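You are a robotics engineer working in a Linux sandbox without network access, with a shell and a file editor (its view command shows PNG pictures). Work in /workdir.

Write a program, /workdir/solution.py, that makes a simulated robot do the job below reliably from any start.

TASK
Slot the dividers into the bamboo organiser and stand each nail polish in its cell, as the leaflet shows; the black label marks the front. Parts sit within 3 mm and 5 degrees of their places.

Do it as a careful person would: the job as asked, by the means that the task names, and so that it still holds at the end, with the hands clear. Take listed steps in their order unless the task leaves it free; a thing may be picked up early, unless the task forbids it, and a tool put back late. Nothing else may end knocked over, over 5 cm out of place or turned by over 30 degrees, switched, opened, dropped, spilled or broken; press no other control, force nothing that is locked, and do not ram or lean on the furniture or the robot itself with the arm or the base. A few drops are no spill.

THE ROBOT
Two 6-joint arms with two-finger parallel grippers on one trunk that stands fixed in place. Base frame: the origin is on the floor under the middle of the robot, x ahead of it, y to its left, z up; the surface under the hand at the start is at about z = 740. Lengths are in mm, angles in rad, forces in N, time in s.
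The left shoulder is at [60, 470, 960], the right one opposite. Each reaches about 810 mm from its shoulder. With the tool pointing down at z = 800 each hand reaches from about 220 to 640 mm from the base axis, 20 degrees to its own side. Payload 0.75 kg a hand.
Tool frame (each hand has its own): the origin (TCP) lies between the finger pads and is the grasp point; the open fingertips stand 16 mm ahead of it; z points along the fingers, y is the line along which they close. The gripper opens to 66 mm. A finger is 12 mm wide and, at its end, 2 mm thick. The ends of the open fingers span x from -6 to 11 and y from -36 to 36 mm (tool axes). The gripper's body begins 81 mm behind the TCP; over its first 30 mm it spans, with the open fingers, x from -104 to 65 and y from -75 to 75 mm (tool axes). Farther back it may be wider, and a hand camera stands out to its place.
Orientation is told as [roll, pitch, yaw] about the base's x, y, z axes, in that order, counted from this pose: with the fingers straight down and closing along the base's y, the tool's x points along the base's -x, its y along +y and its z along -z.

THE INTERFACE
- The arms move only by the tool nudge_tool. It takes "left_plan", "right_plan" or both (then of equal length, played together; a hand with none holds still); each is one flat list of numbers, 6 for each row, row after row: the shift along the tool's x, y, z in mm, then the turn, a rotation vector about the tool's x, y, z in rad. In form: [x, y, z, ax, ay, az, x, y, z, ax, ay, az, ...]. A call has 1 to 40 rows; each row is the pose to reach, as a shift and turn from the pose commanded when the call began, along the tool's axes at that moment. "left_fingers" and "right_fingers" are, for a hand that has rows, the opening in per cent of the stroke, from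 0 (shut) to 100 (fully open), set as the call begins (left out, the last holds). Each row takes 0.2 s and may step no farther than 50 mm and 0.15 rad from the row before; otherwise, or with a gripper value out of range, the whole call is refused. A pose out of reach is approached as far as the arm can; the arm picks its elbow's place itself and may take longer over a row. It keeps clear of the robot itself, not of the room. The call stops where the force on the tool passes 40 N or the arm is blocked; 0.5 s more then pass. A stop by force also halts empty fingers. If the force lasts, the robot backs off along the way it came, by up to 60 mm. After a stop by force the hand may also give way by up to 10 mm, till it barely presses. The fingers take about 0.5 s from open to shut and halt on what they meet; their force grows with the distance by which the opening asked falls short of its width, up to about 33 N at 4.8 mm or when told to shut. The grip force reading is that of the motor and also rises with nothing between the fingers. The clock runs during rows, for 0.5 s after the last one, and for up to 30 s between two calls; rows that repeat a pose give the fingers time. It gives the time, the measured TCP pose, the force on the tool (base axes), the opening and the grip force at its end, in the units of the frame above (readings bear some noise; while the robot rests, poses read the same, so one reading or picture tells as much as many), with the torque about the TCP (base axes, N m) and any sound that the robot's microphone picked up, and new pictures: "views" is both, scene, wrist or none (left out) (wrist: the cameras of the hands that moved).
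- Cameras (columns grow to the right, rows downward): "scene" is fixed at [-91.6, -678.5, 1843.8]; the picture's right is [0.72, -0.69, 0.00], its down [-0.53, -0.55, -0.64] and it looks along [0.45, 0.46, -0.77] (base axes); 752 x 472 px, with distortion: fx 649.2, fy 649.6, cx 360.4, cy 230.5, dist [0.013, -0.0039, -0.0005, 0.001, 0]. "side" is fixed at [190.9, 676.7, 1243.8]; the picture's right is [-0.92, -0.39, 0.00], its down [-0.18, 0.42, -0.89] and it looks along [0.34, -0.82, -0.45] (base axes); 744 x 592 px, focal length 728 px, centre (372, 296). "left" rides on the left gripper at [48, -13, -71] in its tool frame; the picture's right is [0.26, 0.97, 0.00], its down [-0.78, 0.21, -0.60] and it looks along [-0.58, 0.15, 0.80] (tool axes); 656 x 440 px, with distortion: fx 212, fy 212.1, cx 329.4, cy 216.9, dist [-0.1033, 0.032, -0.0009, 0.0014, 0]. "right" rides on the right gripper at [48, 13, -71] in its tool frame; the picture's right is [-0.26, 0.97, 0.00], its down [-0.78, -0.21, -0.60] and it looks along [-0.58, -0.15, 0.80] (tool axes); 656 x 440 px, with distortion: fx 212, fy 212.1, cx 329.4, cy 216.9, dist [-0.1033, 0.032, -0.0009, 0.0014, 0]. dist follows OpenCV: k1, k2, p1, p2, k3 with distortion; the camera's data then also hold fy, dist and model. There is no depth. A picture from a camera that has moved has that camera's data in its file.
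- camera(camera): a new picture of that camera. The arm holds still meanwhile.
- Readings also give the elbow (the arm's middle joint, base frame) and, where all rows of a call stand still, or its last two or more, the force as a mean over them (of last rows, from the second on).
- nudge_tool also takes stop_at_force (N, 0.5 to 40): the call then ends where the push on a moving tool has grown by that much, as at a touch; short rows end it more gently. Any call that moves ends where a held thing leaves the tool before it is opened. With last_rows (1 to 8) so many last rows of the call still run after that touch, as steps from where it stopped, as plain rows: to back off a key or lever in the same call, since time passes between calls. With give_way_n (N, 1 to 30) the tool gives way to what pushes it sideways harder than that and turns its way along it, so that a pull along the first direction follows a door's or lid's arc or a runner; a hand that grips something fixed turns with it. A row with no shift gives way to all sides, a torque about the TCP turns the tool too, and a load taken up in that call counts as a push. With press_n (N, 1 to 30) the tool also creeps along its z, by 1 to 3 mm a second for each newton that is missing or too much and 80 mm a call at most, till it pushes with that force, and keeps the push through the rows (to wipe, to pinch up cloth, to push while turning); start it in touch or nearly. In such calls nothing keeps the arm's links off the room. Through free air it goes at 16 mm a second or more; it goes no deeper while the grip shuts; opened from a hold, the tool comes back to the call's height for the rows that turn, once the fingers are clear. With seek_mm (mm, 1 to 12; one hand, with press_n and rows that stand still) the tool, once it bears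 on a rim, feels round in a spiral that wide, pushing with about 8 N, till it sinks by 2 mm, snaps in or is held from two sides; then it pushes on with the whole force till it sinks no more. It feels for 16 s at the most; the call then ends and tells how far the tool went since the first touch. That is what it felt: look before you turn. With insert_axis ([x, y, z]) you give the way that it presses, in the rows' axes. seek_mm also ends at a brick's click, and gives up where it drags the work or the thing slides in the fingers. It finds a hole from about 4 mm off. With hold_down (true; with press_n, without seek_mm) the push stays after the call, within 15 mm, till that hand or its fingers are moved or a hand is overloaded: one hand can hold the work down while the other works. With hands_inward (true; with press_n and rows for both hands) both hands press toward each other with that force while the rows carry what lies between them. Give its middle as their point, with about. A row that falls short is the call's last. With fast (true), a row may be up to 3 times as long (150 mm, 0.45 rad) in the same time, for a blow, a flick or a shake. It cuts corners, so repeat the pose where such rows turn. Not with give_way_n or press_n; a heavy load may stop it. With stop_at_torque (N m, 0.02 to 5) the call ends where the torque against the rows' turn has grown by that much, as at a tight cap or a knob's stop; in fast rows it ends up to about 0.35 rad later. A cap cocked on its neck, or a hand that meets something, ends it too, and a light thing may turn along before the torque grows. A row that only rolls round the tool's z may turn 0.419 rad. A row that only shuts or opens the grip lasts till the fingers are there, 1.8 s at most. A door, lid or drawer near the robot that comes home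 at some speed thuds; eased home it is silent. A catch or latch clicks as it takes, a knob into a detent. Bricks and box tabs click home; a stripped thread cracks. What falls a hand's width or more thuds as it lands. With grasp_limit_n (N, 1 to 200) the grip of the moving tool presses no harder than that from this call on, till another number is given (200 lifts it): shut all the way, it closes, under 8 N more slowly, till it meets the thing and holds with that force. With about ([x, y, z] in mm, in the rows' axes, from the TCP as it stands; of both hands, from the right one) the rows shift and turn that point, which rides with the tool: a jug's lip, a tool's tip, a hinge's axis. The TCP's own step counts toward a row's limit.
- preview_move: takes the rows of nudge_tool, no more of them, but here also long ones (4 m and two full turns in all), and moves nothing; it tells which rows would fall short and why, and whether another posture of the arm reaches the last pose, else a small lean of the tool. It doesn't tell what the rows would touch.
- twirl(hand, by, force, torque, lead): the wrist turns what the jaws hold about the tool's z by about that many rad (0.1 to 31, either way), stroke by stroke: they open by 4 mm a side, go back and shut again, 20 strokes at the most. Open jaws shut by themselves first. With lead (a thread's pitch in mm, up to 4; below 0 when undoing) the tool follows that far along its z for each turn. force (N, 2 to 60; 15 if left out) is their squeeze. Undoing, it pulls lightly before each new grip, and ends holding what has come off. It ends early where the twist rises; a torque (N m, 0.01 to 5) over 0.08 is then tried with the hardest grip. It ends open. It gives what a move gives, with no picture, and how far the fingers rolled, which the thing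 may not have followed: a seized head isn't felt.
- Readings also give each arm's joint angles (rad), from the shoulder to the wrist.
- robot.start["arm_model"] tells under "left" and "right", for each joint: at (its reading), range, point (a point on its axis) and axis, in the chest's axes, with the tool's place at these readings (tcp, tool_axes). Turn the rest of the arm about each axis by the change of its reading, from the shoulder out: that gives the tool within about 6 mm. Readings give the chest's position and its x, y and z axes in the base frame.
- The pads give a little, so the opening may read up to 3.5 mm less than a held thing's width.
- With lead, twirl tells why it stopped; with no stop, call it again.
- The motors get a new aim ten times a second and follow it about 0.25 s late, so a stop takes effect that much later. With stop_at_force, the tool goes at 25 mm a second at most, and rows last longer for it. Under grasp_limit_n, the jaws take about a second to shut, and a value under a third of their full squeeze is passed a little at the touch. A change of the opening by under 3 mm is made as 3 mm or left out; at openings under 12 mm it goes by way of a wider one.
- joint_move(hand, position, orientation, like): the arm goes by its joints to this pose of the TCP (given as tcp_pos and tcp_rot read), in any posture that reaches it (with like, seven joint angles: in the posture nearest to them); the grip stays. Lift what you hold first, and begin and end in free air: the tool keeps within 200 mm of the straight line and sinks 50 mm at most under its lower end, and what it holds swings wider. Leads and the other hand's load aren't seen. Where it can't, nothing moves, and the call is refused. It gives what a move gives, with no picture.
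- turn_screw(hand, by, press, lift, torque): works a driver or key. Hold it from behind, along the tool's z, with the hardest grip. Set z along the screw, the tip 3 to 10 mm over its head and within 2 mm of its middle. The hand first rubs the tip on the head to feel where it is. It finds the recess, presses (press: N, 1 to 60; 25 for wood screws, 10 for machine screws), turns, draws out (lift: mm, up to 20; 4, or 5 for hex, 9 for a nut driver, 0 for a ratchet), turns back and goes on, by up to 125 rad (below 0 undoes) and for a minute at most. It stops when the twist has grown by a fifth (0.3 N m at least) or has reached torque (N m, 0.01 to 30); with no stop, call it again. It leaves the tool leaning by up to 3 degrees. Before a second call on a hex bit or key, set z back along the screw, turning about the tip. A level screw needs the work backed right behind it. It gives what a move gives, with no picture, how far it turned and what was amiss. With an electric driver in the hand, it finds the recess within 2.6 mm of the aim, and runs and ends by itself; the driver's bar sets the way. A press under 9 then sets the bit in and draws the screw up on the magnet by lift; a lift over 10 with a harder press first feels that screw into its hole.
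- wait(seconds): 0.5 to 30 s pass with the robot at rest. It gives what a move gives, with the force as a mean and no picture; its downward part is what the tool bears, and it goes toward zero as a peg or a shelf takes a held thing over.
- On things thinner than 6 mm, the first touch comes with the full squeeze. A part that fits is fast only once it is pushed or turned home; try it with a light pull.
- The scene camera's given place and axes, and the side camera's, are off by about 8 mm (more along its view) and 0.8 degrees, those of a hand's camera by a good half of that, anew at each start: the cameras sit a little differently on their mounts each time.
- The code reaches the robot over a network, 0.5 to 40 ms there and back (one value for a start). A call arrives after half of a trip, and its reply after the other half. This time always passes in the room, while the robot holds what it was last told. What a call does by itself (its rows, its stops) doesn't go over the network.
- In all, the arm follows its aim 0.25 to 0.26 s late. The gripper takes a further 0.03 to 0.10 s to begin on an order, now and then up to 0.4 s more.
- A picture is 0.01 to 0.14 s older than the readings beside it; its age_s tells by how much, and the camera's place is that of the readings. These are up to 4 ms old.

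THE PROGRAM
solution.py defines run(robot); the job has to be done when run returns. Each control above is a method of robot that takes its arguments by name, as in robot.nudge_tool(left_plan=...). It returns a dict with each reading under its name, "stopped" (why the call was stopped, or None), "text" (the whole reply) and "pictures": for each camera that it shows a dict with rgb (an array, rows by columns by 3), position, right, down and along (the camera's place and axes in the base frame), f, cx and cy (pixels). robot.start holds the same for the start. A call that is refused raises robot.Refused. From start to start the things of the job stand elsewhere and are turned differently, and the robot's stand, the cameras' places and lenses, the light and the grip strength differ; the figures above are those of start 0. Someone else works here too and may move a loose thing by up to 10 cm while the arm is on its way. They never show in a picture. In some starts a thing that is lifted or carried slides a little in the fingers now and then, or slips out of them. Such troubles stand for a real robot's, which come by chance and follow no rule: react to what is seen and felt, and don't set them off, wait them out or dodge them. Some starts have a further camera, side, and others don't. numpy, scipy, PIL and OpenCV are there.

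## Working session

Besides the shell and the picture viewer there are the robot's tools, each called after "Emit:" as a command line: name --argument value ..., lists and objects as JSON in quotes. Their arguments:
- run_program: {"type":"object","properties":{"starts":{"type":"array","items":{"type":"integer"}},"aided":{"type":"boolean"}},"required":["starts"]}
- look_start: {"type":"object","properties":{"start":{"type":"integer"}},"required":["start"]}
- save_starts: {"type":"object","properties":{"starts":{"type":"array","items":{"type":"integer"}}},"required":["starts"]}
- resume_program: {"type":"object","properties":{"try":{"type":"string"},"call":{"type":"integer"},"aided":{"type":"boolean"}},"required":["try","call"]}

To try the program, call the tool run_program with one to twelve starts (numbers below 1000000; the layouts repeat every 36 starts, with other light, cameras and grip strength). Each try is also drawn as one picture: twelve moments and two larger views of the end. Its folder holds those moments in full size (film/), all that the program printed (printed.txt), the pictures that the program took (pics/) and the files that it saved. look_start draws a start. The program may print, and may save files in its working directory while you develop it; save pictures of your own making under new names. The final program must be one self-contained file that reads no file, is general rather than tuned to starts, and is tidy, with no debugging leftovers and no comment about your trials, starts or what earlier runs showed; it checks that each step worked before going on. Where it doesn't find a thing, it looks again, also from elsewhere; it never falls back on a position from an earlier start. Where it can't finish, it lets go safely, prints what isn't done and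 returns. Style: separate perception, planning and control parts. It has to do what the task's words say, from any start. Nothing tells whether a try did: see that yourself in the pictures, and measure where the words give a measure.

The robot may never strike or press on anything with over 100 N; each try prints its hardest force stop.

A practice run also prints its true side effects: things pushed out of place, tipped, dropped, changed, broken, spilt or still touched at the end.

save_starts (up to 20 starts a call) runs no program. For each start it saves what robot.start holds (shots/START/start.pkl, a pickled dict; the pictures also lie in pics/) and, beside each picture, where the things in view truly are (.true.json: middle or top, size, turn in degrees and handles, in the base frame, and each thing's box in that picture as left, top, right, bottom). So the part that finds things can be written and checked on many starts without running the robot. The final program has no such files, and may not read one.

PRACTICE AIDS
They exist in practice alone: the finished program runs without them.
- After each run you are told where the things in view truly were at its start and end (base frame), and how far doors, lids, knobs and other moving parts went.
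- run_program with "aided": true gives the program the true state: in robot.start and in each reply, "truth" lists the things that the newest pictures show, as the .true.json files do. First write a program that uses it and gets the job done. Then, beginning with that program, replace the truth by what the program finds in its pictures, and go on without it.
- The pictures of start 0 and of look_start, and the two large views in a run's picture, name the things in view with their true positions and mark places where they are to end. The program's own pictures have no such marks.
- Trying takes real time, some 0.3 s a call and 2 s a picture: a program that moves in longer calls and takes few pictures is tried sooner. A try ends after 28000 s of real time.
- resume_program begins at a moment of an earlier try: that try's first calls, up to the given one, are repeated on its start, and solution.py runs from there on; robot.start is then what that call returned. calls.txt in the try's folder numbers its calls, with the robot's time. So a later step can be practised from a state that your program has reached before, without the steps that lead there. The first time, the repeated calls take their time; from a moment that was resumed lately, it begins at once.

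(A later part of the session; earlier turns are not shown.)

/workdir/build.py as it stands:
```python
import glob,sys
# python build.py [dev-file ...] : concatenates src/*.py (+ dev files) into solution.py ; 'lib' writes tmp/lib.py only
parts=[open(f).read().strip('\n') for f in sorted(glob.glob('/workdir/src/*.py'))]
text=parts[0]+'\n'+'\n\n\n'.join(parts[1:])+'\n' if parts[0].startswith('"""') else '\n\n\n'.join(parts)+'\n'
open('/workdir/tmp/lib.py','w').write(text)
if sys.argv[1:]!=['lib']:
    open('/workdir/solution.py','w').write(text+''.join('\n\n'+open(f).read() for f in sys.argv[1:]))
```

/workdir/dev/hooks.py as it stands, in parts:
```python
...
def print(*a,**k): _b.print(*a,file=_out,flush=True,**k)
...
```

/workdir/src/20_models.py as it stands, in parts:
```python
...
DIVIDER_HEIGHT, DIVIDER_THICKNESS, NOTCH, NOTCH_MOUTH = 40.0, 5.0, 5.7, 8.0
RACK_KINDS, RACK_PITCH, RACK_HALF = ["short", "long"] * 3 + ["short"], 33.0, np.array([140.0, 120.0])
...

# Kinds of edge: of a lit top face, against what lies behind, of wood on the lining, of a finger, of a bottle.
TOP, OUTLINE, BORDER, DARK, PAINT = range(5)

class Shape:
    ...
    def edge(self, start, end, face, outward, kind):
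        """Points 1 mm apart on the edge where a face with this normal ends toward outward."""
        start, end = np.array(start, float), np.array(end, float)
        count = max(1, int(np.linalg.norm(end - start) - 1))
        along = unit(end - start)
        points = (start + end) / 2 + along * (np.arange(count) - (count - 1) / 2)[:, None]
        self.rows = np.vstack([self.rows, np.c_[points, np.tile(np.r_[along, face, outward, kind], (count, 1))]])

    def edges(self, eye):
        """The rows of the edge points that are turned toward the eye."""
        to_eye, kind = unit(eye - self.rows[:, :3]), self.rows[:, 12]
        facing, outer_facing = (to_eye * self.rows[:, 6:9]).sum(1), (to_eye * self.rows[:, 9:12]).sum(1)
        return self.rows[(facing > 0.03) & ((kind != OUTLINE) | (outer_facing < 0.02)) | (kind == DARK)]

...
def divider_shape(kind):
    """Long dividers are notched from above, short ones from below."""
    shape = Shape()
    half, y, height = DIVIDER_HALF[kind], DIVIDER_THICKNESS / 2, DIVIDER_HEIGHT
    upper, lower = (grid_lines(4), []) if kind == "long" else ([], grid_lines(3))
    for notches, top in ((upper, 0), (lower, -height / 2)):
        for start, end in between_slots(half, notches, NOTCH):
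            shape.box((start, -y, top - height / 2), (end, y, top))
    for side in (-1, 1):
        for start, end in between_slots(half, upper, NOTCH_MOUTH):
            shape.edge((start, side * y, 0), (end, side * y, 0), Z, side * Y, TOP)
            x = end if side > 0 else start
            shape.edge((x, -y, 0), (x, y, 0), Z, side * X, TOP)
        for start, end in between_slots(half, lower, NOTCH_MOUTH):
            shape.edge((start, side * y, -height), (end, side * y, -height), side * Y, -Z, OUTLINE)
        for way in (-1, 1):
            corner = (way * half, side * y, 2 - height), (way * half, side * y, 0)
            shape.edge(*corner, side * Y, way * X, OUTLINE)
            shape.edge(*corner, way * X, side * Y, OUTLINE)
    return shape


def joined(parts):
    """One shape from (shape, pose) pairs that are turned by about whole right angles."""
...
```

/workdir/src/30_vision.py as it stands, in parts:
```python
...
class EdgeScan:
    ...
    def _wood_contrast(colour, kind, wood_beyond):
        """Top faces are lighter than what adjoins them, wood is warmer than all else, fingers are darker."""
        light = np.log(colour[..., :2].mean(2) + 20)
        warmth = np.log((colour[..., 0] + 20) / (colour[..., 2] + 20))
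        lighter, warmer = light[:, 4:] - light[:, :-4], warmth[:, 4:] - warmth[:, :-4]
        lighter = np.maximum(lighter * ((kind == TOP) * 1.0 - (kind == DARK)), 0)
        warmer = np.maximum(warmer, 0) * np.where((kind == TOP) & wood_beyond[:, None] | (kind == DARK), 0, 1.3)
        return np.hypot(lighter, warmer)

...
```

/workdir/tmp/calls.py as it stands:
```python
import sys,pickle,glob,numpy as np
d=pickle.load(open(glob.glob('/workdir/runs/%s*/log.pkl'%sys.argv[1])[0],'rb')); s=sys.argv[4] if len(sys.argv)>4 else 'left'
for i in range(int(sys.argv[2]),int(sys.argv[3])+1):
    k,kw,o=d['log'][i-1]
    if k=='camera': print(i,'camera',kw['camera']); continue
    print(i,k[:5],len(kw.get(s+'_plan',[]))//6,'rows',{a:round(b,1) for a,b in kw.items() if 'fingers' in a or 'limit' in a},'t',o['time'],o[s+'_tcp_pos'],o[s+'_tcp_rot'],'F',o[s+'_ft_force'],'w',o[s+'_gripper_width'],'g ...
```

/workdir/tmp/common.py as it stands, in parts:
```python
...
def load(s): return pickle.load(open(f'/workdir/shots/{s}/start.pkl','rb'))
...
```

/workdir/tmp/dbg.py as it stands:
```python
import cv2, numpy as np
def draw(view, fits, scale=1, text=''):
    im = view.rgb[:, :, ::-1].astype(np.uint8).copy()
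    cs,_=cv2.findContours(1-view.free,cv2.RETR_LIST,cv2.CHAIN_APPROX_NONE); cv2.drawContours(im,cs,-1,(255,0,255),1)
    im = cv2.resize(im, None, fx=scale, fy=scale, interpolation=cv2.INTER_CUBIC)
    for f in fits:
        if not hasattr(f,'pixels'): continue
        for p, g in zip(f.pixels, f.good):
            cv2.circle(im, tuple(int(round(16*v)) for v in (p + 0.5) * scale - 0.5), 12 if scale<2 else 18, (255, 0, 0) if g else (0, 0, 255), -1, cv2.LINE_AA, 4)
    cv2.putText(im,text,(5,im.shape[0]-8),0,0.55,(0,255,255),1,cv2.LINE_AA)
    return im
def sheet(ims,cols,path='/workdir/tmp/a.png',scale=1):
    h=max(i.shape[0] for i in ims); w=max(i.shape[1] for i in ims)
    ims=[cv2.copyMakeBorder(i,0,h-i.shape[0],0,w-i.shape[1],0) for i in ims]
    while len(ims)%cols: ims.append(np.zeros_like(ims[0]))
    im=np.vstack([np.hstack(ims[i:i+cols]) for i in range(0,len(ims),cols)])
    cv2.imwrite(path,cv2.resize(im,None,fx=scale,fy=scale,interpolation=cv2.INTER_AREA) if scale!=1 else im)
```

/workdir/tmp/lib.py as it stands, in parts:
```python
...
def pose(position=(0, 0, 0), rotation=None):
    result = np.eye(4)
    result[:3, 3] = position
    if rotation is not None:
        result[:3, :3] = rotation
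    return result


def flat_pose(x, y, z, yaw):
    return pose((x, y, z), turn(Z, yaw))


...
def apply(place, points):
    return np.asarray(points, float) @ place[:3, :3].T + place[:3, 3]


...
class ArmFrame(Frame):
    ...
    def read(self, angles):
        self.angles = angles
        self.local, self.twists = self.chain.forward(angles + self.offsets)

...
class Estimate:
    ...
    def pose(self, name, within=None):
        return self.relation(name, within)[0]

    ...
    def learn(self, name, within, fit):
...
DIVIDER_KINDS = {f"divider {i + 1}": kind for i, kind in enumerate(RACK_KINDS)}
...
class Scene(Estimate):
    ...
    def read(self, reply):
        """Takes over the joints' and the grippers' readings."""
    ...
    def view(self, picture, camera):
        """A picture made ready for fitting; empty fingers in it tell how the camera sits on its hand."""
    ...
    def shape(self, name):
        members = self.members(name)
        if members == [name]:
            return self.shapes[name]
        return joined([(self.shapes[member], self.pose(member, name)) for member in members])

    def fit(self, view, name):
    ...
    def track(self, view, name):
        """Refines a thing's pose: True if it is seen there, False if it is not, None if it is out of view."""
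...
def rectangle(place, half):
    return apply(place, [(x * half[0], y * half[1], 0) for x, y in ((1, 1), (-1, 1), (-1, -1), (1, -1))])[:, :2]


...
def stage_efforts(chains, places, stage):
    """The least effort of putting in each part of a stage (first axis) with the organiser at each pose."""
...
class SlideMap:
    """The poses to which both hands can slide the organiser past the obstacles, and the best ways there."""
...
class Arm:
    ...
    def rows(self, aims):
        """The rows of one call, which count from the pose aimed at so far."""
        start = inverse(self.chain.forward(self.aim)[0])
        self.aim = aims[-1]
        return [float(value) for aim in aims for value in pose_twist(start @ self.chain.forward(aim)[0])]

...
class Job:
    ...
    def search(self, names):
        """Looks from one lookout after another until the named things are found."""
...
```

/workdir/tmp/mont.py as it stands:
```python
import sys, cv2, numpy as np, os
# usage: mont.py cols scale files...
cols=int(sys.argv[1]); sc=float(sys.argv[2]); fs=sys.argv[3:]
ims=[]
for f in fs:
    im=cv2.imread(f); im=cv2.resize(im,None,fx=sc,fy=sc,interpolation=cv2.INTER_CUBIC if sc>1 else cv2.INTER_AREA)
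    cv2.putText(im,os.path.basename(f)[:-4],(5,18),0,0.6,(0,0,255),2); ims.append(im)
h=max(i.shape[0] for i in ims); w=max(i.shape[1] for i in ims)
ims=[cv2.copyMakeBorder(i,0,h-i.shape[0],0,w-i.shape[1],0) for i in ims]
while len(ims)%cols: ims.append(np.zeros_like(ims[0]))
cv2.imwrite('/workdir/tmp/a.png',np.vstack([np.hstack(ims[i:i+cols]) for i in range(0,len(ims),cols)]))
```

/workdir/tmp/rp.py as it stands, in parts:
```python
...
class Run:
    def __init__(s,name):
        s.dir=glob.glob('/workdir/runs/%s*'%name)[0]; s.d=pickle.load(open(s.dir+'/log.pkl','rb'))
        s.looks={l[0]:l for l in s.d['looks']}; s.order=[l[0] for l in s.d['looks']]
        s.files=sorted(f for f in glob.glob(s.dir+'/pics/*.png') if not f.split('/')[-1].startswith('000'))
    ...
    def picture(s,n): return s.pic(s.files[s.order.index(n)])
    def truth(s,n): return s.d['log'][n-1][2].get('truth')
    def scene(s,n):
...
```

```bash
cd /workdir && cat > tmp/t9.py <<'EOF'
import sys,pickle,glob,numpy as np
np.set_printoptions(precision=1,suppress=True,linewidth=200,formatter={'float':lambda v:'%6.1f'%v})
d=pickle.load(open(glob.glob('/workdir/runs/%s*/log.pkl'%sys.argv[1])[0],'rb'))
for n,s,free,q0,want,got,aim,way,g in d['moves']:
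    if int(sys.argv[2])<=n<=int(sys.argv[3]) and s=='left':
        print(n,'dq',(want-q0)*1e3,'err',(got-want)*1e3,'lag',(got-aim)*1e3,'gap',g[:3])
print(np.round(got*1e3))
EOF
python tmp/t9.py 021_start0 116 137; python tmp/t9.py 021_start2 90 97;python tmp/t9.py 021_start6 58 65; python tmp/t9.py 021_start5 51 58
```

```text
116 dq [   5.7   14.9   11.9  -15.8  -13.1   21.4] err [   0.8    2.4   11.1   -2.4   -4.1    1.6] lag [  -2.3   10.1    8.1    1.4   -0.2   -2.9] gap [  -1.1    2.5   -4.8]
117 dq [  -1.2    4.6    2.9    3.1  -21.0   -1.9] err [   2.2    0.9   -5.3   -4.8    8.3    1.9] lag [   3.5   10.3   -0.5   -5.6    9.3    6.0] gap [  -0.6   -0.0    0.9]
118 dq [  -2.6   23.7   11.8    5.2  -36.9   -1.9] err [  -3.6    1.8   -0.8    5.4    1.4   -5.1] lag [  -0.1   11.8   -1.3    7.5    8.2    0.9] gap [   1.0    0.7   -0.8]
121 dq [   5.5   -8.0   11.0  -10.0    9.8    9.9] err [  -1.1   -3.4    2.7   -2.2   -3.5   -1.9] lag [  -3.7   49.9    2.2   -0.1   -5.7   -5.3] gap [   1.1    0.0    1.4]
122 dq [  -0.3   61.3  -98.4   10.1   95.5   -7.7] err [   0.8   -3.1   -9.0   -4.9    8.2   -0.3] lag [  -2.0    7.0    9.6  -10.5    6.0    5.6] gap [   0.9   -1.3    4.6]
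125 dq [  -0.0  -74.6  -78.0    1.6  152.6   -3.8] err [   1.6    2.1   -6.7    7.3    2.0   -5.2] lag [  -0.4   55.5   11.9    1.7   -0.1    0.8] gap [  -1.7   -1.8    0.9]
126 dq [  -1.9  -26.2  113.6   -4.8 -122.6    6.5] err [  -2.2   -0.3    2.9    1.1   -5.6    0.5] lag [   1.3   53.0    2.5    3.2    1.2   -3.0] gap [   1.2    0.1   -0.5]
127 dq [   1.8   11.8    9.8   -0.1  -18.7   -0.7] err [   0.9   -0.3   -0.4   -5.0   -1.8    3.7] lag [  -2.1    9.7    1.1   -2.3    1.1    0.0] gap [   0.5   -0.3    0.4]
130 dq [  -0.6   14.4   12.5    1.8  -25.9   -2.7] err [   0.7    0.1   -9.3    5.2    9.9   -5.3] lag [  -2.0    9.9   -8.1   -0.1   11.6    0.7] gap [  -0.9   -1.2    2.7]
131 dq [  -0.9   14.6   10.6   -4.8  -22.0    5.3] err [   0.8    2.7   -3.9    0.8    3.1    1.7] lag [  -2.1   12.6   -9.2    4.7   11.7   -2.4] gap [  -0.5   -0.4   -0.4]
132 dq [  -1.0   21.2   11.3   -0.7  -31.9   -1.4] err [   1.5   -3.0    9.3   -2.2   -9.0   -2.6] lag [  -1.6    8.7    1.3    2.3    1.8    0.1] gap [  -0.6    0.3   -0.8]
135 dq [   0.6   -4.5    5.1   -1.2   13.9    8.3] err [  -0.5   -1.2    7.3   -3.8   -8.2   -1.3] lag [  -1.5   52.3   -0.8   -2.7   -9.3   -4.3] gap [   0.6    0.7   -1.2]
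136 dq [  -0.8   61.3 -106.5   10.1  101.6   -6.3] err [   1.4   -0.4  -15.3   -2.0    6.6    4.3] lag [  -0.8   11.4    1.1   -3.5    5.6    7.0] gap [   0.7   -3.2    4.9]
[1286.0  922.0  740.0 -190.0 1397.0 1388.0]
91 dq [  -1.4   50.8   18.5    4.0  -74.1   -4.5] err [   0.8   -3.9    5.5   -2.2   -5.6   -0.5] lag [   3.5    5.4    4.2   -3.8    0.7    2.5] gap [  -0.2   -0.1    0.9]
93 dq [  -0.0 -117.6  -51.4   -2.6  169.0    4.8] err [   0.5   -0.2   -3.9   -0.2    5.2    9.2] lag [   1.9   49.8   15.7    2.0   -1.0   -0.3] gap [  -0.3   -0.1    1.3]
96 dq [-605.3 -120.6  263.1 -122.1  -38.5  699.9] err [  -0.3   -3.5    3.8   -1.7   -5.6    5.1] lag [   2.4    5.7    1.7    0.3    1.8    2.1] gap [   0.6   -0.3    1.1]
[ 981.0 1113.0  640.0   59.0  880.0 -162.0]
58 dq [   1.0   16.8   10.8   -0.0  -13.3    2.1] err [  -2.8   -0.9   10.1    3.1   -3.2    0.9] lag [   1.0    5.2    2.2    0.1   -0.6   -3.3] gap [  -0.2    2.5   -2.4]
59 dq [   3.0    8.2    4.2   -0.6  -23.2   -6.1] err [  -1.2    3.7   -3.6    0.5   14.7    3.1] lag [  -3.3    9.1   -4.4   -0.0   15.1    4.1] gap [  -0.9    2.0   -1.3]
60 dq [   1.3   22.7    9.1    2.6  -43.0   -9.1] err [   5.5   -2.4    3.6   -0.7   -5.5    5.1] lag [   2.2    5.6   -0.8    1.7    5.1    8.3] gap [  -2.3   -1.6    0.5]
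63 dq [  -6.1    1.4   -4.0  -17.2   22.2    2.5] err [   6.1   -0.3   -1.7   10.2   -9.8    2.5] lag [   8.8    7.7   12.5   12.6  -12.4   -0.4] gap [  -2.9   -4.6    1.4]
64 dq [   9.1   41.2  -58.1  -63.4   62.8   49.4] err [   3.2   -3.8   -5.4   -1.5   -1.4    3.6] lag [  -0.1    4.2    8.9    1.3   -4.0    6.8] gap [  -0.1   -3.0    3.9]
[ 558.0  377.0 1154.0 -140.0 1431.0  583.0]
51 dq [   1.1   14.9   15.0    4.9  -31.8   -4.6] err [   0.5    0.2   -1.7    7.4   -3.9   -7.4] lag [  -1.3    6.7    9.2   -1.4   -2.5   -3.5] gap [  -0.3   -1.8    1.1]
52 dq [  -0.4   10.6    8.0   -4.5  -11.3    0.6] err [   0.6    2.7   -5.4    2.6    1.8   -0.6] lag [  -1.1    9.4    4.3    2.2    0.4   -3.5] gap [  -0.3   -1.0    0.3]
53 dq [  -0.6   20.8   10.9    2.4  -26.2  -10.7] err [   1.1    0.8   -4.5   -5.4    8.5   10.7] lag [  -0.6    9.4    1.5   -3.2    8.4    9.4] gap [  -0.5    0.6    0.4]
56 dq [  -3.7   -8.4   18.2   -6.9  -11.3   -5.2] err [   3.9    6.6   -5.4    3.0    2.9   -1.8] lag [   7.4   54.9    0.5    5.3    2.8   -3.1] gap [  -2.6   -1.6   -2.2]
57 dq [  13.2   31.8  -59.7  -68.6   33.3   62.4] err [   1.2   -0.4  -16.9   -1.9   11.9    8.6] lag [  -1.7    8.1    3.2    0.4    3.9    7.3] gap [   0.7   -2.0    5.4]
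[ 510.0  372.0 1158.0  -33.0 1488.0  553.0]
```

```bash
cd /workdir && sed -n '/^\[86\]/,/^\[96\]/p' runs/021_start5/dbg.txt | cut -c1-120 | head -7; sed -n '/^\[348\]/,/^\[358\]/p' runs/021_start0/dbg.txt | cut -c1-120 | head -7; cat > tmp/crop.py <<'EOF'
import sys,cv2,numpy as np
# crop.py cols scale x0 y0 x1 y1 files
cols=int(sys.argv[1]); sc=float(sys.argv[2]); x0,y0,x1,y1=map(int,sys.argv[3:7])
from dbg import sheet
sheet([cv2.resize(cv2.imread(f)[y0:y1,x0:x1],None,fx=sc,fy=sc,interpolation=cv2.INTER_CUBIC) for f in sys.argv[7:]],cols)
EOF
python tmp/crop.py 2 1.7 280 20 720 260 runs/021_start5/d089.jpg runs/021_start0/d351.jpg runs/021_start5/d125.jpg runs/021_start5/d151.jpg
```

```text
[86] t=142 put_divider divider 4
   [89] right: orgr 0.86/383 s0.5 
   [90] left : orgr 0.92/632 s1.3 
   [89] right: div4 0.58/126 s0.8 | div4 true-est [2.7 2.9 0.2] tilt 4
   [90] left : div4 0.91/116 s1.3 | div4 true-est [2.8 3.3 0.7] tilt 4
      put_divider along 6.1 side [0.5 1.2] up [22.1 40.6] F [2.0, -1.5, 3.8]
   [94] right: orgr 0.89/420 s0.4 
[348] t=533 put_divider divider 7
   [351] right: orgr 0.89/512 s0.9 
   [352] left : orgr 0.87/1475 s1.4 
   [351] right: div7 0.59/116 s0.5 | div7 true-est [-3.8  0.9 -0.9] tilt 5
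   [352] left : div7 0.50/126 s1.1 | div7 true-est [-3.8  0.9 -0.9] tilt 5
      put_divider along 4.8 side [1.9 1.7] up [21.4 38.6] F [-2.4, 9.3, 2.4]
   [356] right: orgr 0.83/565 s0.5 
```

View /workdir/tmp/a.png

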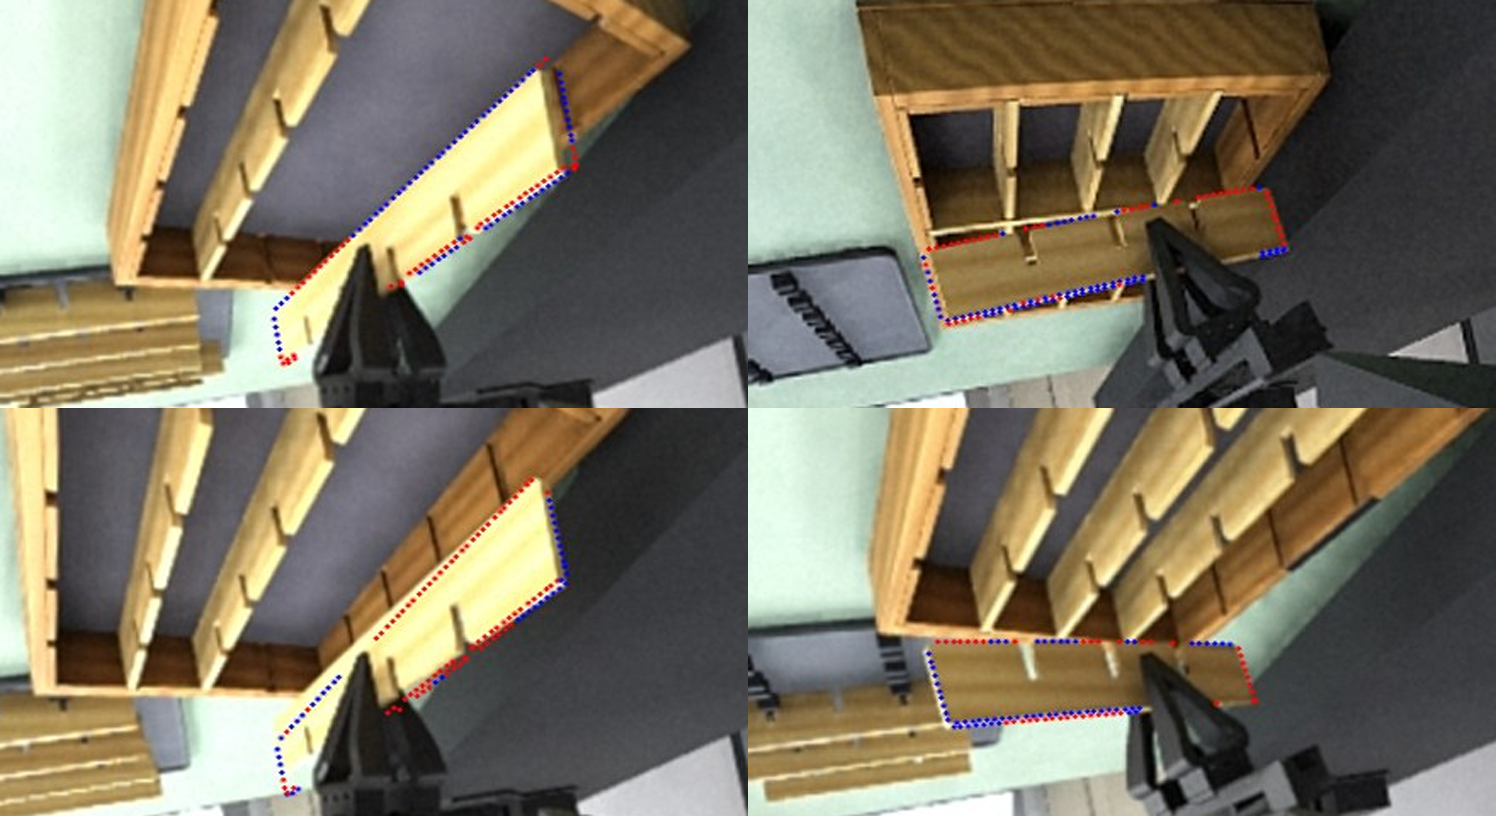

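```bash
cd /workdir && cat > tmp/t10.py <<'EOF'
from rp import *
import re
def watches(run):
    L=open(glob.glob('/workdir/runs/%s*/dbg.txt'%run)[0]).read().split('\n'); out=[]; k=0
    for i,l in enumerate(L):
        m=re.search(r'put_divider (divider \d)',l)
        if m: name=m.group(1); k=0
        m=re.match(r'\s+\[(\d+)\] right: div\d',l)
        if m and 'put_divider' in ''.join(L[i+1:i+4]): out.append((int(m.group(1)),name,k)); k+=1
    return out
def error(sc,T,name):
    org=[t for t in T if 'organiser' in t['name']][0]
    O=flat_pose(*org['centre'][:2],740,np.radians(org['yaw']+90)); P=O@sc.pose(name,'organiser'); w=apply(P,Z*-20)
    t=min([t for t in T if 'divider' in t['name']],key=lambda t:np.linalg.norm(t['centre']-w))
    e=P[:3,:3].T@(t['centre']-w)
    return e*(np.sign(P[:3,0]@sc.pose('left tool')[:3,0]*-1),1,1)
if __name__=='__main__':
    res={}
    for run in sys.argv[2:] or ['021_start0','021_start2','021_start5','021_start6','021_start26','018_start1','018_start3']:
        r=Run(run)
        for n,name,k in watches(run):
            if k>0 and sys.argv[1]=='first': continue
            sc,v=r.scene(n); v2=sc.view(r.picture(n+1),'left')
            for w in (v,v2): sc.track(w,'organiser')
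            sh=[]
            for w in (v,v2):
                f=sc.fit(w,name); sh.append(f.share)
                if f.share>=float(__import__('os').environ.get('TH',0.55)) and f.in_view>=15: sc.learn(name,w.camera,f)
            e=error(sc,r.truth(n+1),name); res.setdefault((DIVIDER_KINDS[name],min(k,1)),[]).append(np.r_[e,sh])
            if np.abs(e).max()>2.6: print(run,n,name,k,e.round(1),np.round(sh,2))
    for k,v in res.items():
        v=np.array(v); print(k,len(v),'mean',v.mean(0).round(2),'sd',v.std(0).round(2),'min share',v[:,3:].min(0).round(2))
EOF
python build.py lib && cd tmp && time python t10.py first
```

```text
021_start0 351 divider 7 0 [-4.4  0.9 -0.6] [0.57 0.54]
021_start2 161 divider 1 0 [ 9.3  0.3 -1. ] [0.72 0.58]
021_start2 166 divider 1 0 [10.4  0.4 -0.9] [0.61 0.6 ]
021_start2 180 divider 1 0 [15.   0.  -0.6] [0.65 0.69]
021_start2 194 divider 1 0 [16.5  0.  -0.3] [0.65 0.66]
021_start2 208 divider 1 0 [18.1 -0.2  0.9] [0.67 0.75]
021_start2 219 divider 1 0 [16.7 -0.7  1.1] [0.67 0.7 ]
021_start2 230 divider 1 0 [16.2 -0.5  0.6] [0.69 0.72]
021_start2 244 divider 1 0 [17.6 -0.6  0.2] [0.68 0.72]
021_start5 89 divider 4 0 [-3.9  1.5  1. ] [0.57 0.91]
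021_start5 151 divider 1 0 [2.7 0.6 0.3] [0.6  0.78]
021_start26 161 divider 1 0 [ 9.3  0.3 -1. ] [0.72 0.58]
021_start26 166 divider 1 0 [10.4  0.4 -0.9] [0.61 0.6 ]
021_start26 180 divider 1 0 [15.   0.  -0.6] [0.65 0.69]
021_start26 194 divider 1 0 [16.5  0.  -0.3] [0.65 0.66]
021_start26 208 divider 1 0 [18.1 -0.2  0.9] [0.67 0.75]
021_start26 219 divider 1 0 [16.7 -0.7  1.1] [0.67 0.7 ]
021_start26 230 divider 1 0 [16.2 -0.5  0.6] [0.69 0.72]
021_start26 244 divider 1 0 [17.6 -0.6  0.2] [0.68 0.72]
('long', 0) 35 mean [-0.4   0.09  0.73  0.72  0.98] sd [0.94 0.64 0.41 0.18 0.02] min share [0.33 0.91]
('short', 0) 42 mean [6.13 0.13 0.15 0.63 0.69] sd [7.29 0.74 0.7  0.06 0.11] min share [0.47 0.46]
real	0m34.065s
user	1m4.729s
sys	0m0.199s
```

```bash
cd /workdir && sed -i "s#glob.glob('/workdir/runs/%s\*'%name)\[0\]#sorted(glob.glob('/workdir/runs/%s*'%name))[0]#" tmp/rp.py && sed -i "s#glob.glob('/workdir/runs/%s\*/dbg.txt'%run)\[0\]#'/workdir/runs/%s/dbg.txt'%run#" tmp/t10.py && sed -i "s#glob.glob('/workdir/runs/%s\*/log.pkl'%sys.argv\[1\])\[0\]#sorted(glob.glob('/workdir/runs/%s*'%sys.argv[1]))[0]+'/log.pkl'#" tmp/t9.py tmp/calls.py && sed -n '/^\[158\]/,/^\[191\]/p' runs/021_start26/dbg.txt | grep -v orgr | cut -c1-120; python tmp/mont.py 2 0.9 runs/021_start26/d161.jpg runs/021_start26/d162.jpg runs/021_start26/d194.jpg runs/021_start26/d195.jpg
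```

```text
[158] t=266 put_divider divider 1
   [161] right: div1 0.70/40 s1.8 | div1 true-est [ 4.8 -9.8  0. ] tilt 6
   [162] left : div1 0.61/99 s1.4 | div1 true-est [ 4.1 -8.4  0.3] tilt 6
      put_divider along -2.1 side [ 1.7 -3.2] up [23.4 50.3] F [-2.1, 2.6, 3.1]
[162] TROUBLE a short divider is not over its slot
[162] t=271 recover
[163] t=273 put_divider divider 1
   [166] right: div1 0.62/48 s0.2 | div1 true-est [ 4.6 -8.4  0.4] tilt 3
   [167] left : div1 0.58/98 s0.7 | div1 true-est [ 4.9 -9.1 -0.1] tilt 3
      put_divider along 1.6 side [-2.1 -1.6] up [25.8 42.6] F [3.2, -5.1, 4.5]
   [171] right: div1 0.70/54 s0.4 | div1 true-est [ 5.6 -9.8  0.4] tilt 4
   [172] left : div1 0.65/85 s1.6 | div1 true-est [  7.  -13.3   1.2] tilt 4
      put_divider along -3.8 side [-0.8  0.4] up [-12.2   2. ] F [-1.0, 0.9, 4.3]
      put_divider along -3.2 side [-0.3 -0.9] up [-10.5   2.4] F [-14.6, 19.1, 1.8]
   [175] right: div1 0.68/53 s1.3 | div1 true-est [  6.9 -13.    0.7] tilt 4
   [176] left : div1 0.73/93 s1.2 | div1 true-est [  7.1 -13.6   1.3] tilt 4
      put_divider along -0.5 side [-1.2  0.1] up [-16.3   1.8] F [-14.0, 22.3, 3.2]
[176] TROUBLE a short divider does not find its second groove
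[176] t=290 recover
[177] t=293 put_divider divider 1
   [180] right: div1 0.62/48 s0.2 | div1 true-est [  6.4 -13.1   0.4] tilt 4
   [181] left : div1 0.67/100 s0.4 | div1 true-est [  6.6 -13.5   0.7] tilt 4
      put_divider along 3.2 side [0.2 0.2] up [24.5 42.1] F [-14.5, 20.7, 0.2]
   [185] right: div1 0.75/53 s0.3 | div1 true-est [  6.7 -13.    0.8] tilt 4
   [186] left : div1 0.78/96 s0.8 | div1 true-est [  6.8 -13.5   1.1] tilt 4
      put_divider along 1.2 side [-0.1  1.6] up [-12.1   4. ] F [2.2, -3.3, 3.2]
      put_divider along -4.1 side [0.1 1. ] up [-11.    1.1] F [3.3, -5.6, -5.7]
   [189] right: div1 0.70/57 s0.5 | div1 true-est [  6.8 -14.5  -0.2] tilt 1
   [190] left : div1 0.82/100 s0.5 | div1 true-est [  7.  -15.    0.2] tilt 1
      put_divider along -0.5 side [-1.4 -1.1] up [-5.4  1.1] F [-15.4, 22.6, 2.9]
[190] TROUBLE a short divider does not find its second groove
[190] t=309 recover
[191] t=312 put_divider divider 1
```

View /workdir/tmp/a.png

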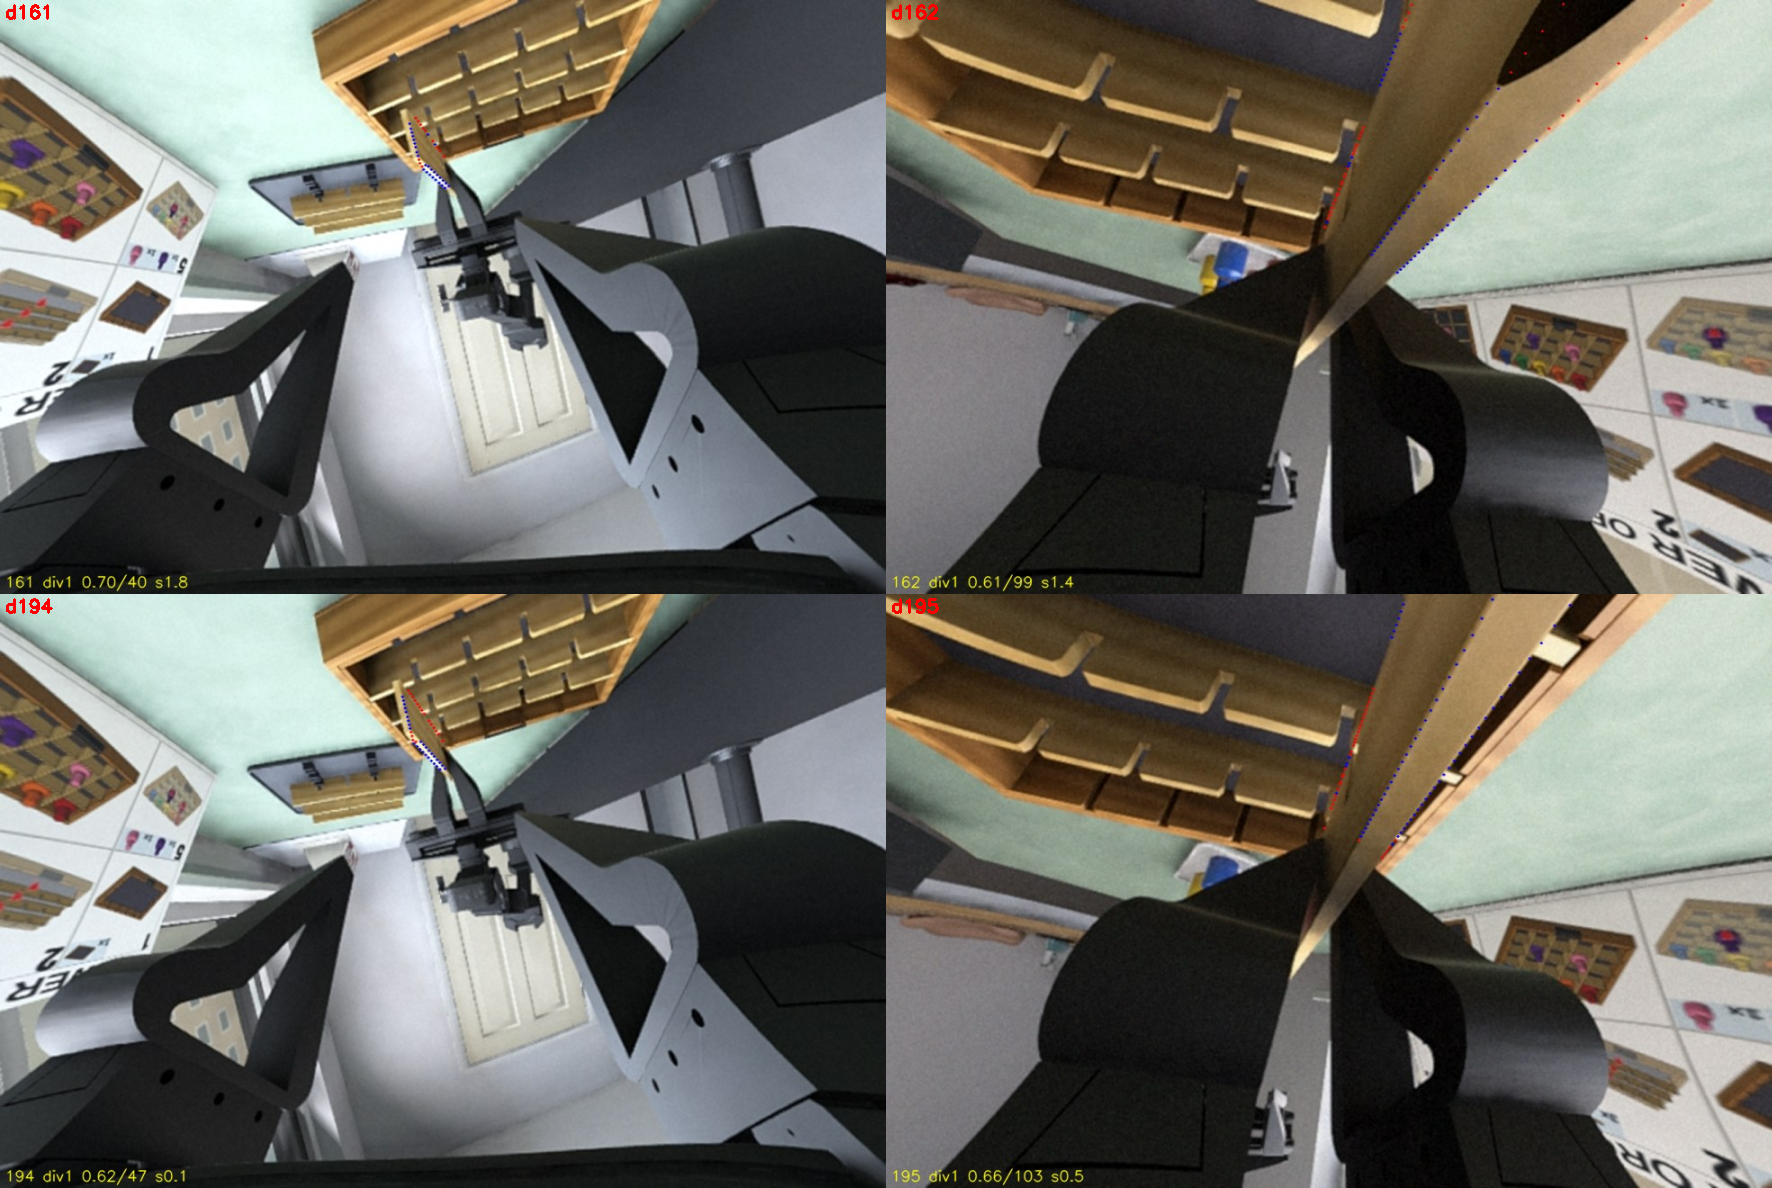

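```bash
cd /workdir/tmp && cat > t11.py <<'EOF'
from rp import *
L=pickle.load(open('layouts.pkl','rb'))
r=Run('016_start1'); sc,v=r.scene(7); ch=sc.chains
B={'blue':(-76,-223),'orange':(-12,-223),'purple':(52,-223),'green':(116,-223),'yellow':(-76,-297),'pink':(-12,-297),'red':(52,-297)}
for s in map(int,sys.argv[1:]):
    o,rk,ry=L[s]
    O=flat_pose(*o,740,0); R=flat_pose(*rk,740,ry if abs(ry)<0.3 else np.radians(ry))
    F=np.array([[o[0]+b[0],o[1]+b[1]] for b in B.values()])
    tray=rectangle(pose((*(F.max(0)+F.min(0))/2,0)),np.ptp(F,axis=0)/2+41); obs=[rectangle(R,RACK_HALF),tray]
    M=SlideMap(ch,O,obs); ok=np.isfinite(M.travel)&(M.room>7); P=M.places[ok]; C=M.cells[ok]
    print(s,o,rk,ry)
    for st in('long','short'):
        E=stage_efforts(ch,P,st).max(0); out=''
        for yaw in range(-70,31,10):
            m=np.abs(np.degrees(C[:,2])-yaw)<1
            if m.any() and np.isfinite(E[m]).any(): i=np.flatnonzero(m)[E[m].argmin()]; out+=' %d:(%d,%d)%.0f'%(yaw,*C[i,:2],E[i])
        print('  ',st,out)
EOF
python t11.py 0 9 26 31 5 17 1 4
```

```text
0 [540.0, -140.0] [565. 170.] -0.0
   long  -20:(328,-72)52 -10:(312,-80)30 0:(320,-96)30 10:(312,-24)10 20:(328,-56)10 30:(344,-56)10
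   short  -70:(360,-112)28 -60:(368,-128)30 -50:(368,-112)31 -40:(360,-88)30 -30:(344,-72)38 -20:(336,-72)57 0:(296,8)10 10:(312,8)26
9 [540.0, -140.0] [551.57 183.  ] -0.025247159544161922
   long  -20:(328,-64)44 -10:(312,-64)25 0:(320,-80)25 10:(328,-96)28 20:(328,-64)13 30:(344,-72)15
   short  -70:(360,-96)22 -60:(368,-112)25 -50:(368,-112)31 -40:(360,-88)30 -30:(344,-64)29 -20:(336,-64)47
26 [540.0, -140.0] [550.14 157.  ] 0.04038207556449991
   long  -10:(312,-104)47 0:(320,-120)44 10:(328,-136)44 20:(328,-80)17 30:(344,-88)20
   short  -70:(360,-128)31 -60:(376,-144)38 -50:(368,-144)55 -40:(360,-112)49
31 [540.0, -140.0] [564.88 178.25] -0.05577964102689598
   long  -20:(328,-56)37 -10:(312,-64)25 0:(320,-80)25 10:(312,-24)10 20:(328,-56)10 30:(344,-56)10
   short  -70:(360,-96)22 -60:(368,-112)25 -50:(368,-104)30 -40:(352,-72)23 -30:(344,-64)29 -20:(328,-56)41 0:(296,8)10
5 [540.0, -90.0] [551.43 224.  ] -0.07561314323682984
   long  -30:(344,-24)41 -20:(328,-16)14 -10:(312,-32)10 0:(320,-40)10 10:(328,-48)10 20:(328,-56)10 30:(344,-56)10
   short  -70:(360,-56)10 -60:(360,-72)10 -50:(360,-72)15 -40:(352,-40)10 -30:(344,-24)10 -20:(328,-16)10 -10:(312,-16)18
17 [540.0, -90.0] [554.29 205.  ] -0.015150355874769811
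   long  -20:(328,-40)27 -10:(312,-48)16 0:(320,-64)20 10:(312,-32)19 20:(328,-56)10 30:(344,-56)10
   short  -70:(360,-80)17 -60:(360,-88)15 -50:(360,-80)20 -40:(352,-56)15 -30:(344,-40)15 -20:(328,-40)25 -10:(320,-48)55
1 [np.float64(590.0), np.float64(-90.0)] [603.   231.14] -0.050717889246795815
   long  -50:(352,16)28 -40:(352,16)20 -30:(344,16)10 -20:(328,-8)10 -10:(312,-32)10 0:(320,-40)10 10:(312,-24)10 20:(328,-56)10 30:(344,-56)10
   short  -70:(360,-56)10 -60:(360,-72)10 -50:(360,-56)10 -40:(352,-40)10 -30:(344,-24)10 -20:(328,-16)10 -10:(312,0)10 0:(296,8)10 10:(312,24)10 20:(328,48)10 30:(344,64)10
4 [540.0, -40.0] [562.43 274.43] -0.08608116461944136
   long  -40:(352,24)13 -30:(344,16)10 -20:(328,-8)10 -10:(312,-32)10 0:(320,-40)10 10:(312,-24)10 20:(328,-56)10 30:(344,-56)10
   short  -70:(360,-56)10 -60:(360,-72)10 -50:(360,-56)10 -40:(352,-40)10 -30:(344,-24)10 -20:(328,-16)10 -10:(312,0)10 0:(296,8)10 10:(312,24)10 20:(328,48)10 30:(344,48)24
```

```bash
cd /workdir && python - <<'EOF'
import re
p='src/20_models.py'; s=open(p).read()
s=s.replace('''# Kinds of edge: of a lit top face, against what lies behind, of wood on the lining, of a finger, of a bottle.
TOP, OUTLINE, BORDER, DARK, PAINT = range(5)''','''# Kinds of edge: of a lit top face, against what lies behind, of a notch, of wood on the lining, of a finger, of a bottle.
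TOP, OUTLINE, CUT, BORDER, DARK, PAINT = range(6)''')
s=s.replace('''        return self.rows[(facing > 0.03) & ((kind != OUTLINE) | (outer_facing < 0.02)) | (kind == DARK)]''','''        return self.rows[(facing > np.where(kind == CUT, 0.2, 0.03)) & ((kind != OUTLINE) | (outer_facing < 0.02)) | (kind == DARK)]''')
s=s.replace('''            shape.edge(*corner, way * X, side * Y, OUTLINE)
''','''            shape.edge(*corner, way * X, side * Y, OUTLINE)
            for notches, start in ((upper, -2), (lower, 2 - height)):
                for x in np.add(notches, way * NOTCH / 2):
                    shape.edge((x, side * y, start), (x, side * y, -height / 2), side * Y, -way * X, CUT)
''')
open(p,'w').write(s)
p='src/30_vision.py'; s=open(p).read()
s=s.replace('''        lighter = np.maximum(lighter * ((kind == TOP) * 1.0 - (kind == DARK)), 0)
''','''        lighter = (np.maximum(lighter * ((kind == TOP) * 1.0 - (kind == DARK)), 0)
                   + np.abs(lighter) * (float(__import__('os').environ.get('LO',0.5)) * (kind == OUTLINE) + (kind == CUT)))
''')
open(p,'w').write(s)
EOF
python build.py lib && cd tmp && R="021_start0 021_start2 021_start5 021_start6 018_start1 018_start3"; export OMP_NUM_THREADS=1; (LO=0 python t10.py first $R > o1.txt & LO=0.6 python t10.py first $R > o2.txt; wait); cat o1.txt; echo; cat o2.txt
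```

```text
('long', 0) 35 mean [-0.01  0.05  0.76  0.65  0.98] sd [0.62 0.65 0.42 0.17 0.02] min share [0.39 0.93]
('short', 0) 30 mean [-0.17  0.21  0.27  0.63  0.71] sd [1.1  0.82 0.51 0.05 0.13] min share [0.53 0.46]

021_start5 63 divider 2 0 [3.9 0.3 0.1] [0.63 0.83]
018_start3 56 divider 4 0 [6.5 0.1 0.8] [0.73 0.8 ]
('long', 0) 35 mean [0.51 0.06 0.64 0.8  0.97] sd [1.34 0.65 0.39 0.1  0.04] min share [0.63 0.8 ]
('short', 0) 30 mean [-0.85  0.25 -0.07  0.75  0.76] sd [0.6  0.86 0.57 0.06 0.14] min share [0.64 0.5 ]
```

```bash
cd /workdir/tmp && R="021_start0 021_start2 021_start5 021_start6 018_start1 018_start3"; export OMP_NUM_THREADS=1; (LO=0 TH=0.35 python t10.py first $R > o1.txt & LO=0.3 python t10.py first $R > o2.txt; wait); cat o1.txt; echo; cat o2.txt; cat > t12.py <<'EOF'
from t10 import *
ims=[]
for a in sys.argv[1:]:
    run,n,name=a.split(':'); r=Run(run); n=int(n); name='divider '+name
    sc,v=r.scene(n); v2=sc.view(r.picture(n+1),'left')
    for w in (v,v2): sc.track(w,'organiser')
    f=sc.fit(v,name); c=f.pixels.mean(0).astype(int); im=draw(v,[f],4); x,y=max(c[0]*4-400,0),max(c[1]*4-250,0); ims.append(im[y:y+500,x:x+800])
sheet(ims,2)
EOF
LO=0.6 python t12.py 021_start5:63:2 018_start3:56:4
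```

```text
021_start2 83 divider 6 0 [2.  0.6 5.2] [0.46 0.75]
021_start2 88 divider 6 0 [-0.3 -0.1  3.4] [0.48 0.96]
021_start2 102 divider 6 0 [-0.  -0.5  3.9] [0.46 0.94]
021_start2 130 divider 6 0 [-6.6 -0.6  4.2] [0.41 0.87]
021_start2 140 divider 6 0 [-7.   0.2  4.8] [0.45 0.86]
021_start5 125 divider 6 0 [ 1.1  1.4 -8.7] [0.39 0.69]
021_start6 96 divider 6 0 [-1.2  0.3  6.4] [0.42 0.88]
018_start1 85 divider 6 0 [-0.8 -0.8  6.8] [0.39 0.9 ]
018_start3 82 divider 6 0 [ 0.  -1.3  6.5] [0.45 0.93]
018_start3 96 divider 6 0 [ 0.7 -0.6  8.2] [0.41 0.67]
('long', 0) 35 mean [-0.19 -0.01  1.66  0.65  0.95] sd [1.75 0.71 2.87 0.17 0.08] min share [0.39 0.67]
('short', 0) 30 mean [-0.17  0.22  0.32  0.63  0.7 ] sd [1.09 0.83 0.56 0.05 0.14] min share [0.53 0.46]

('long', 0) 35 mean [0.15 0.06 0.68 0.78 0.98] sd [0.55 0.64 0.38 0.12 0.02] min share [0.45 0.93]
('short', 0) 30 mean [-0.81  0.25 -0.08  0.71  0.73] sd [0.62 0.86 0.45 0.06 0.14] min share [0.6  0.48]
```

View /workdir/tmp/a.png

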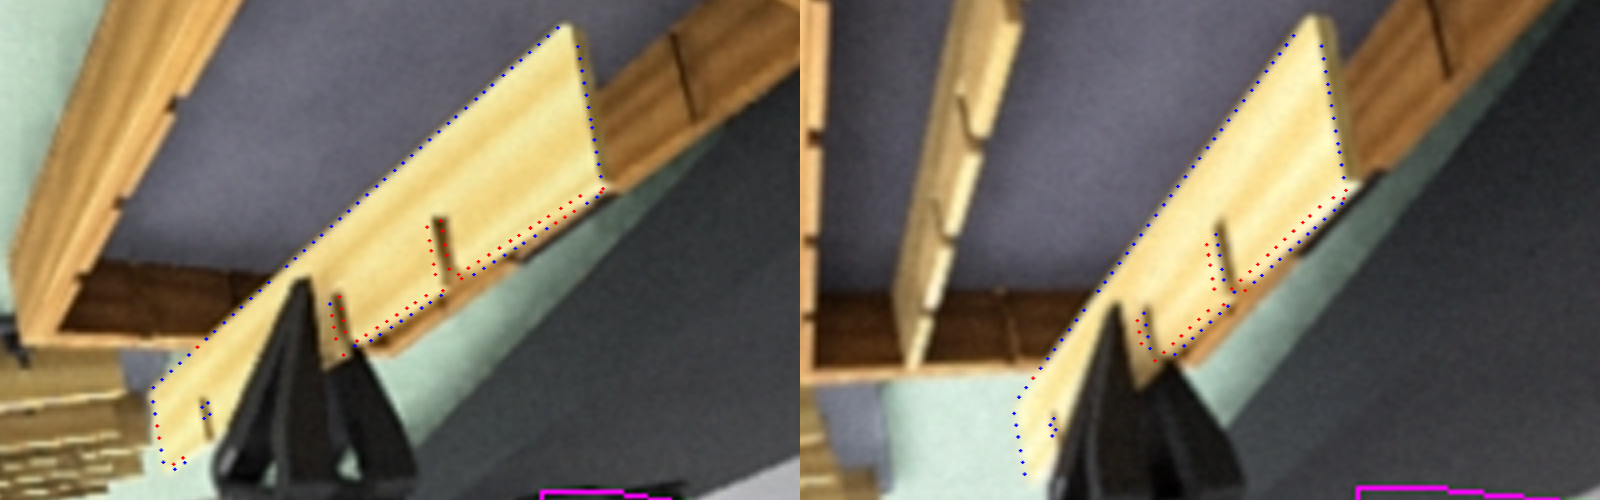

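```bash
cd /workdir && python - <<'EOF'
p='src/20_models.py'; s=open(p).read()
s=s.replace('''            shape.edge(*corner, side * Y, way * X, OUTLINE)
''','''            shape.edge(*corner, side * Y, way * X, CUT if __import__('os').environ.get('CR') else OUTLINE)
''')
open(p,'w').write(s)
p='tmp/t10.py'; s=open(p).read()
s=s.replace("            for w in (v,v2):\n                f=","            for w in ((v2,v) if __import__('os').environ.get('OWN') else (v,v2)):\n                f=")
open(p,'w').write(s)
EOF
python build.py lib; cd tmp; R="021_start0 021_start2 021_start5 021_start6 018_start1 018_start3"; export OMP_NUM_THREADS=1; (CR=1 LO=0.3 python t10.py first $R > o1.txt & CR=1 LO=0.5 python t10.py first $R > o2.txt; wait;  OWN=1 CR=1 LO=0.3 python t10.py first $R > o3.txt & OWN=1 CR=1 LO=0.5 python t10.py first $R > o4.txt; wait); tail -n 9 o[1-4].txt
```

```text
==> o1.txt <==
('long', 0) 35 mean [0.14 0.06 0.68 0.8  0.98] sd [0.53 0.65 0.39 0.1  0.02] min share [0.46 0.93]
('short', 0) 30 mean [-0.72  0.25 -0.09  0.71  0.72] sd [0.83 0.85 0.44 0.06 0.15] min share [0.62 0.46]

==> o2.txt <==
('long', 0) 35 mean [0.18 0.07 0.66 0.82 0.98] sd [0.54 0.65 0.39 0.08 0.02] min share [0.71 0.93]
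('short', 0) 30 mean [-0.81  0.25 -0.04  0.74  0.76] sd [0.74 0.85 0.56 0.06 0.13] min share [0.66 0.5 ]

==> o3.txt <==
021_start5 229 divider 7 0 [-0.9 -0.3  2.8] [0.68 0.35]
021_start6 205 divider 7 0 [-0.2  0.1  4.9] [0.6  0.31]
('long', 0) 35 mean [0.04 0.04 0.71 0.98 0.82] sd [0.55 0.65 0.41 0.01 0.09] min share [0.96 0.72]
('short', 0) 30 mean [-0.63  0.19  0.62  0.81  0.65] sd [0.77 0.84 0.98 0.15 0.11] min share [0.25 0.31]

==> o4.txt <==
021_start5 229 divider 7 0 [-0.9 -0.4  2.9] [0.74 0.51]
021_start6 205 divider 7 0 [-0.2  0.1  5. ] [0.64 0.46]
('long', 0) 35 mean [0.06 0.05 0.71 0.98 0.82] sd [0.55 0.65 0.4  0.02 0.08] min share [0.96 0.74]
('short', 0) 30 mean [-0.7   0.17  0.66  0.84  0.69] sd [0.7  0.83 1.03 0.14 0.09] min share [0.29 0.46]
```

```bash
cd /workdir && sed -i "s/CUT if __import__('os').environ.get('CR') else OUTLINE/CUT/" src/20_models.py && sed -i "s/float(__import__('os').environ.get('LO',0.5))/0.5/" src/30_vision.py && python build.py lib; cd tmp; export OMP_NUM_THREADS=1; (python t10.py all 021_start0 021_start2 021_start5 > o1.txt & python t10.py all 021_start6 018_start1 018_start3 > o2.txt; wait); tail -n 14 o[12].txt; ls *.py
```

```text
==> o1.txt <==
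021_start0 250 divider 3 2 [-4.3  1.  -0. ] [0.75 0.99]
021_start0 305 divider 5 2 [-8.   0.9 -0.3] [0.73 0.97]
('long', 0) 24 mean [0.22 0.02 0.7  0.83 0.98] sd [0.58 0.7  0.41 0.09 0.02] min share [0.71 0.93]
('long', 1) 37 mean [0.02 0.06 0.83 0.86 0.98] sd [0.62 0.69 0.32 0.09 0.02] min share [0.75 0.94]
('short', 0) 14 mean [-0.52  0.29 -0.17  0.74  0.79] sd [0.68 0.76 0.39 0.05 0.14] min share [0.67 0.6 ]
('short', 1) 27 mean [-0.18  0.28 -0.13  0.81  0.93] sd [1.94 0.66 0.33 0.08 0.08] min share [0.66 0.63]

==> o2.txt <==
('long', 0) 11 mean [0.07 0.18 0.56 0.78 0.99] sd [0.41 0.5  0.34 0.02 0.01] min share [0.75 0.97]
('long', 1) 22 mean [ 0.02 -0.01  0.66  0.79  0.99] sd [0.44 0.48 0.33 0.02 0.01] min share [0.74 0.96]
('short', 0) 16 mean [-1.07  0.21  0.07  0.75  0.73] sd [0.69 0.93 0.65 0.06 0.13] min share [0.66 0.5 ]
('short', 1) 26 mean [0.75 0.27 0.14 0.76 0.89] sd [0.75 0.76 0.33 0.08 0.11] min share [0.59 0.61]
bot.py
calls.py
col.py
common.py
crop.py
dbg.py
e1.py
e2.py
e3.py
e4.py
e5.py
e6.py
fing.py
fing2.py
fr.py
fr2.py
fr3.py
h1.py
lay.py
lib.py
mont.py
montage.py
p1.py
p2.py
plans.py
rp.py
slips.py
t1.py
t10.py
t11.py
t12.py
t2.py
t3.py
t4.py
t5.py
t6.py
t7.py
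t8.py
t9.py
z.py
```

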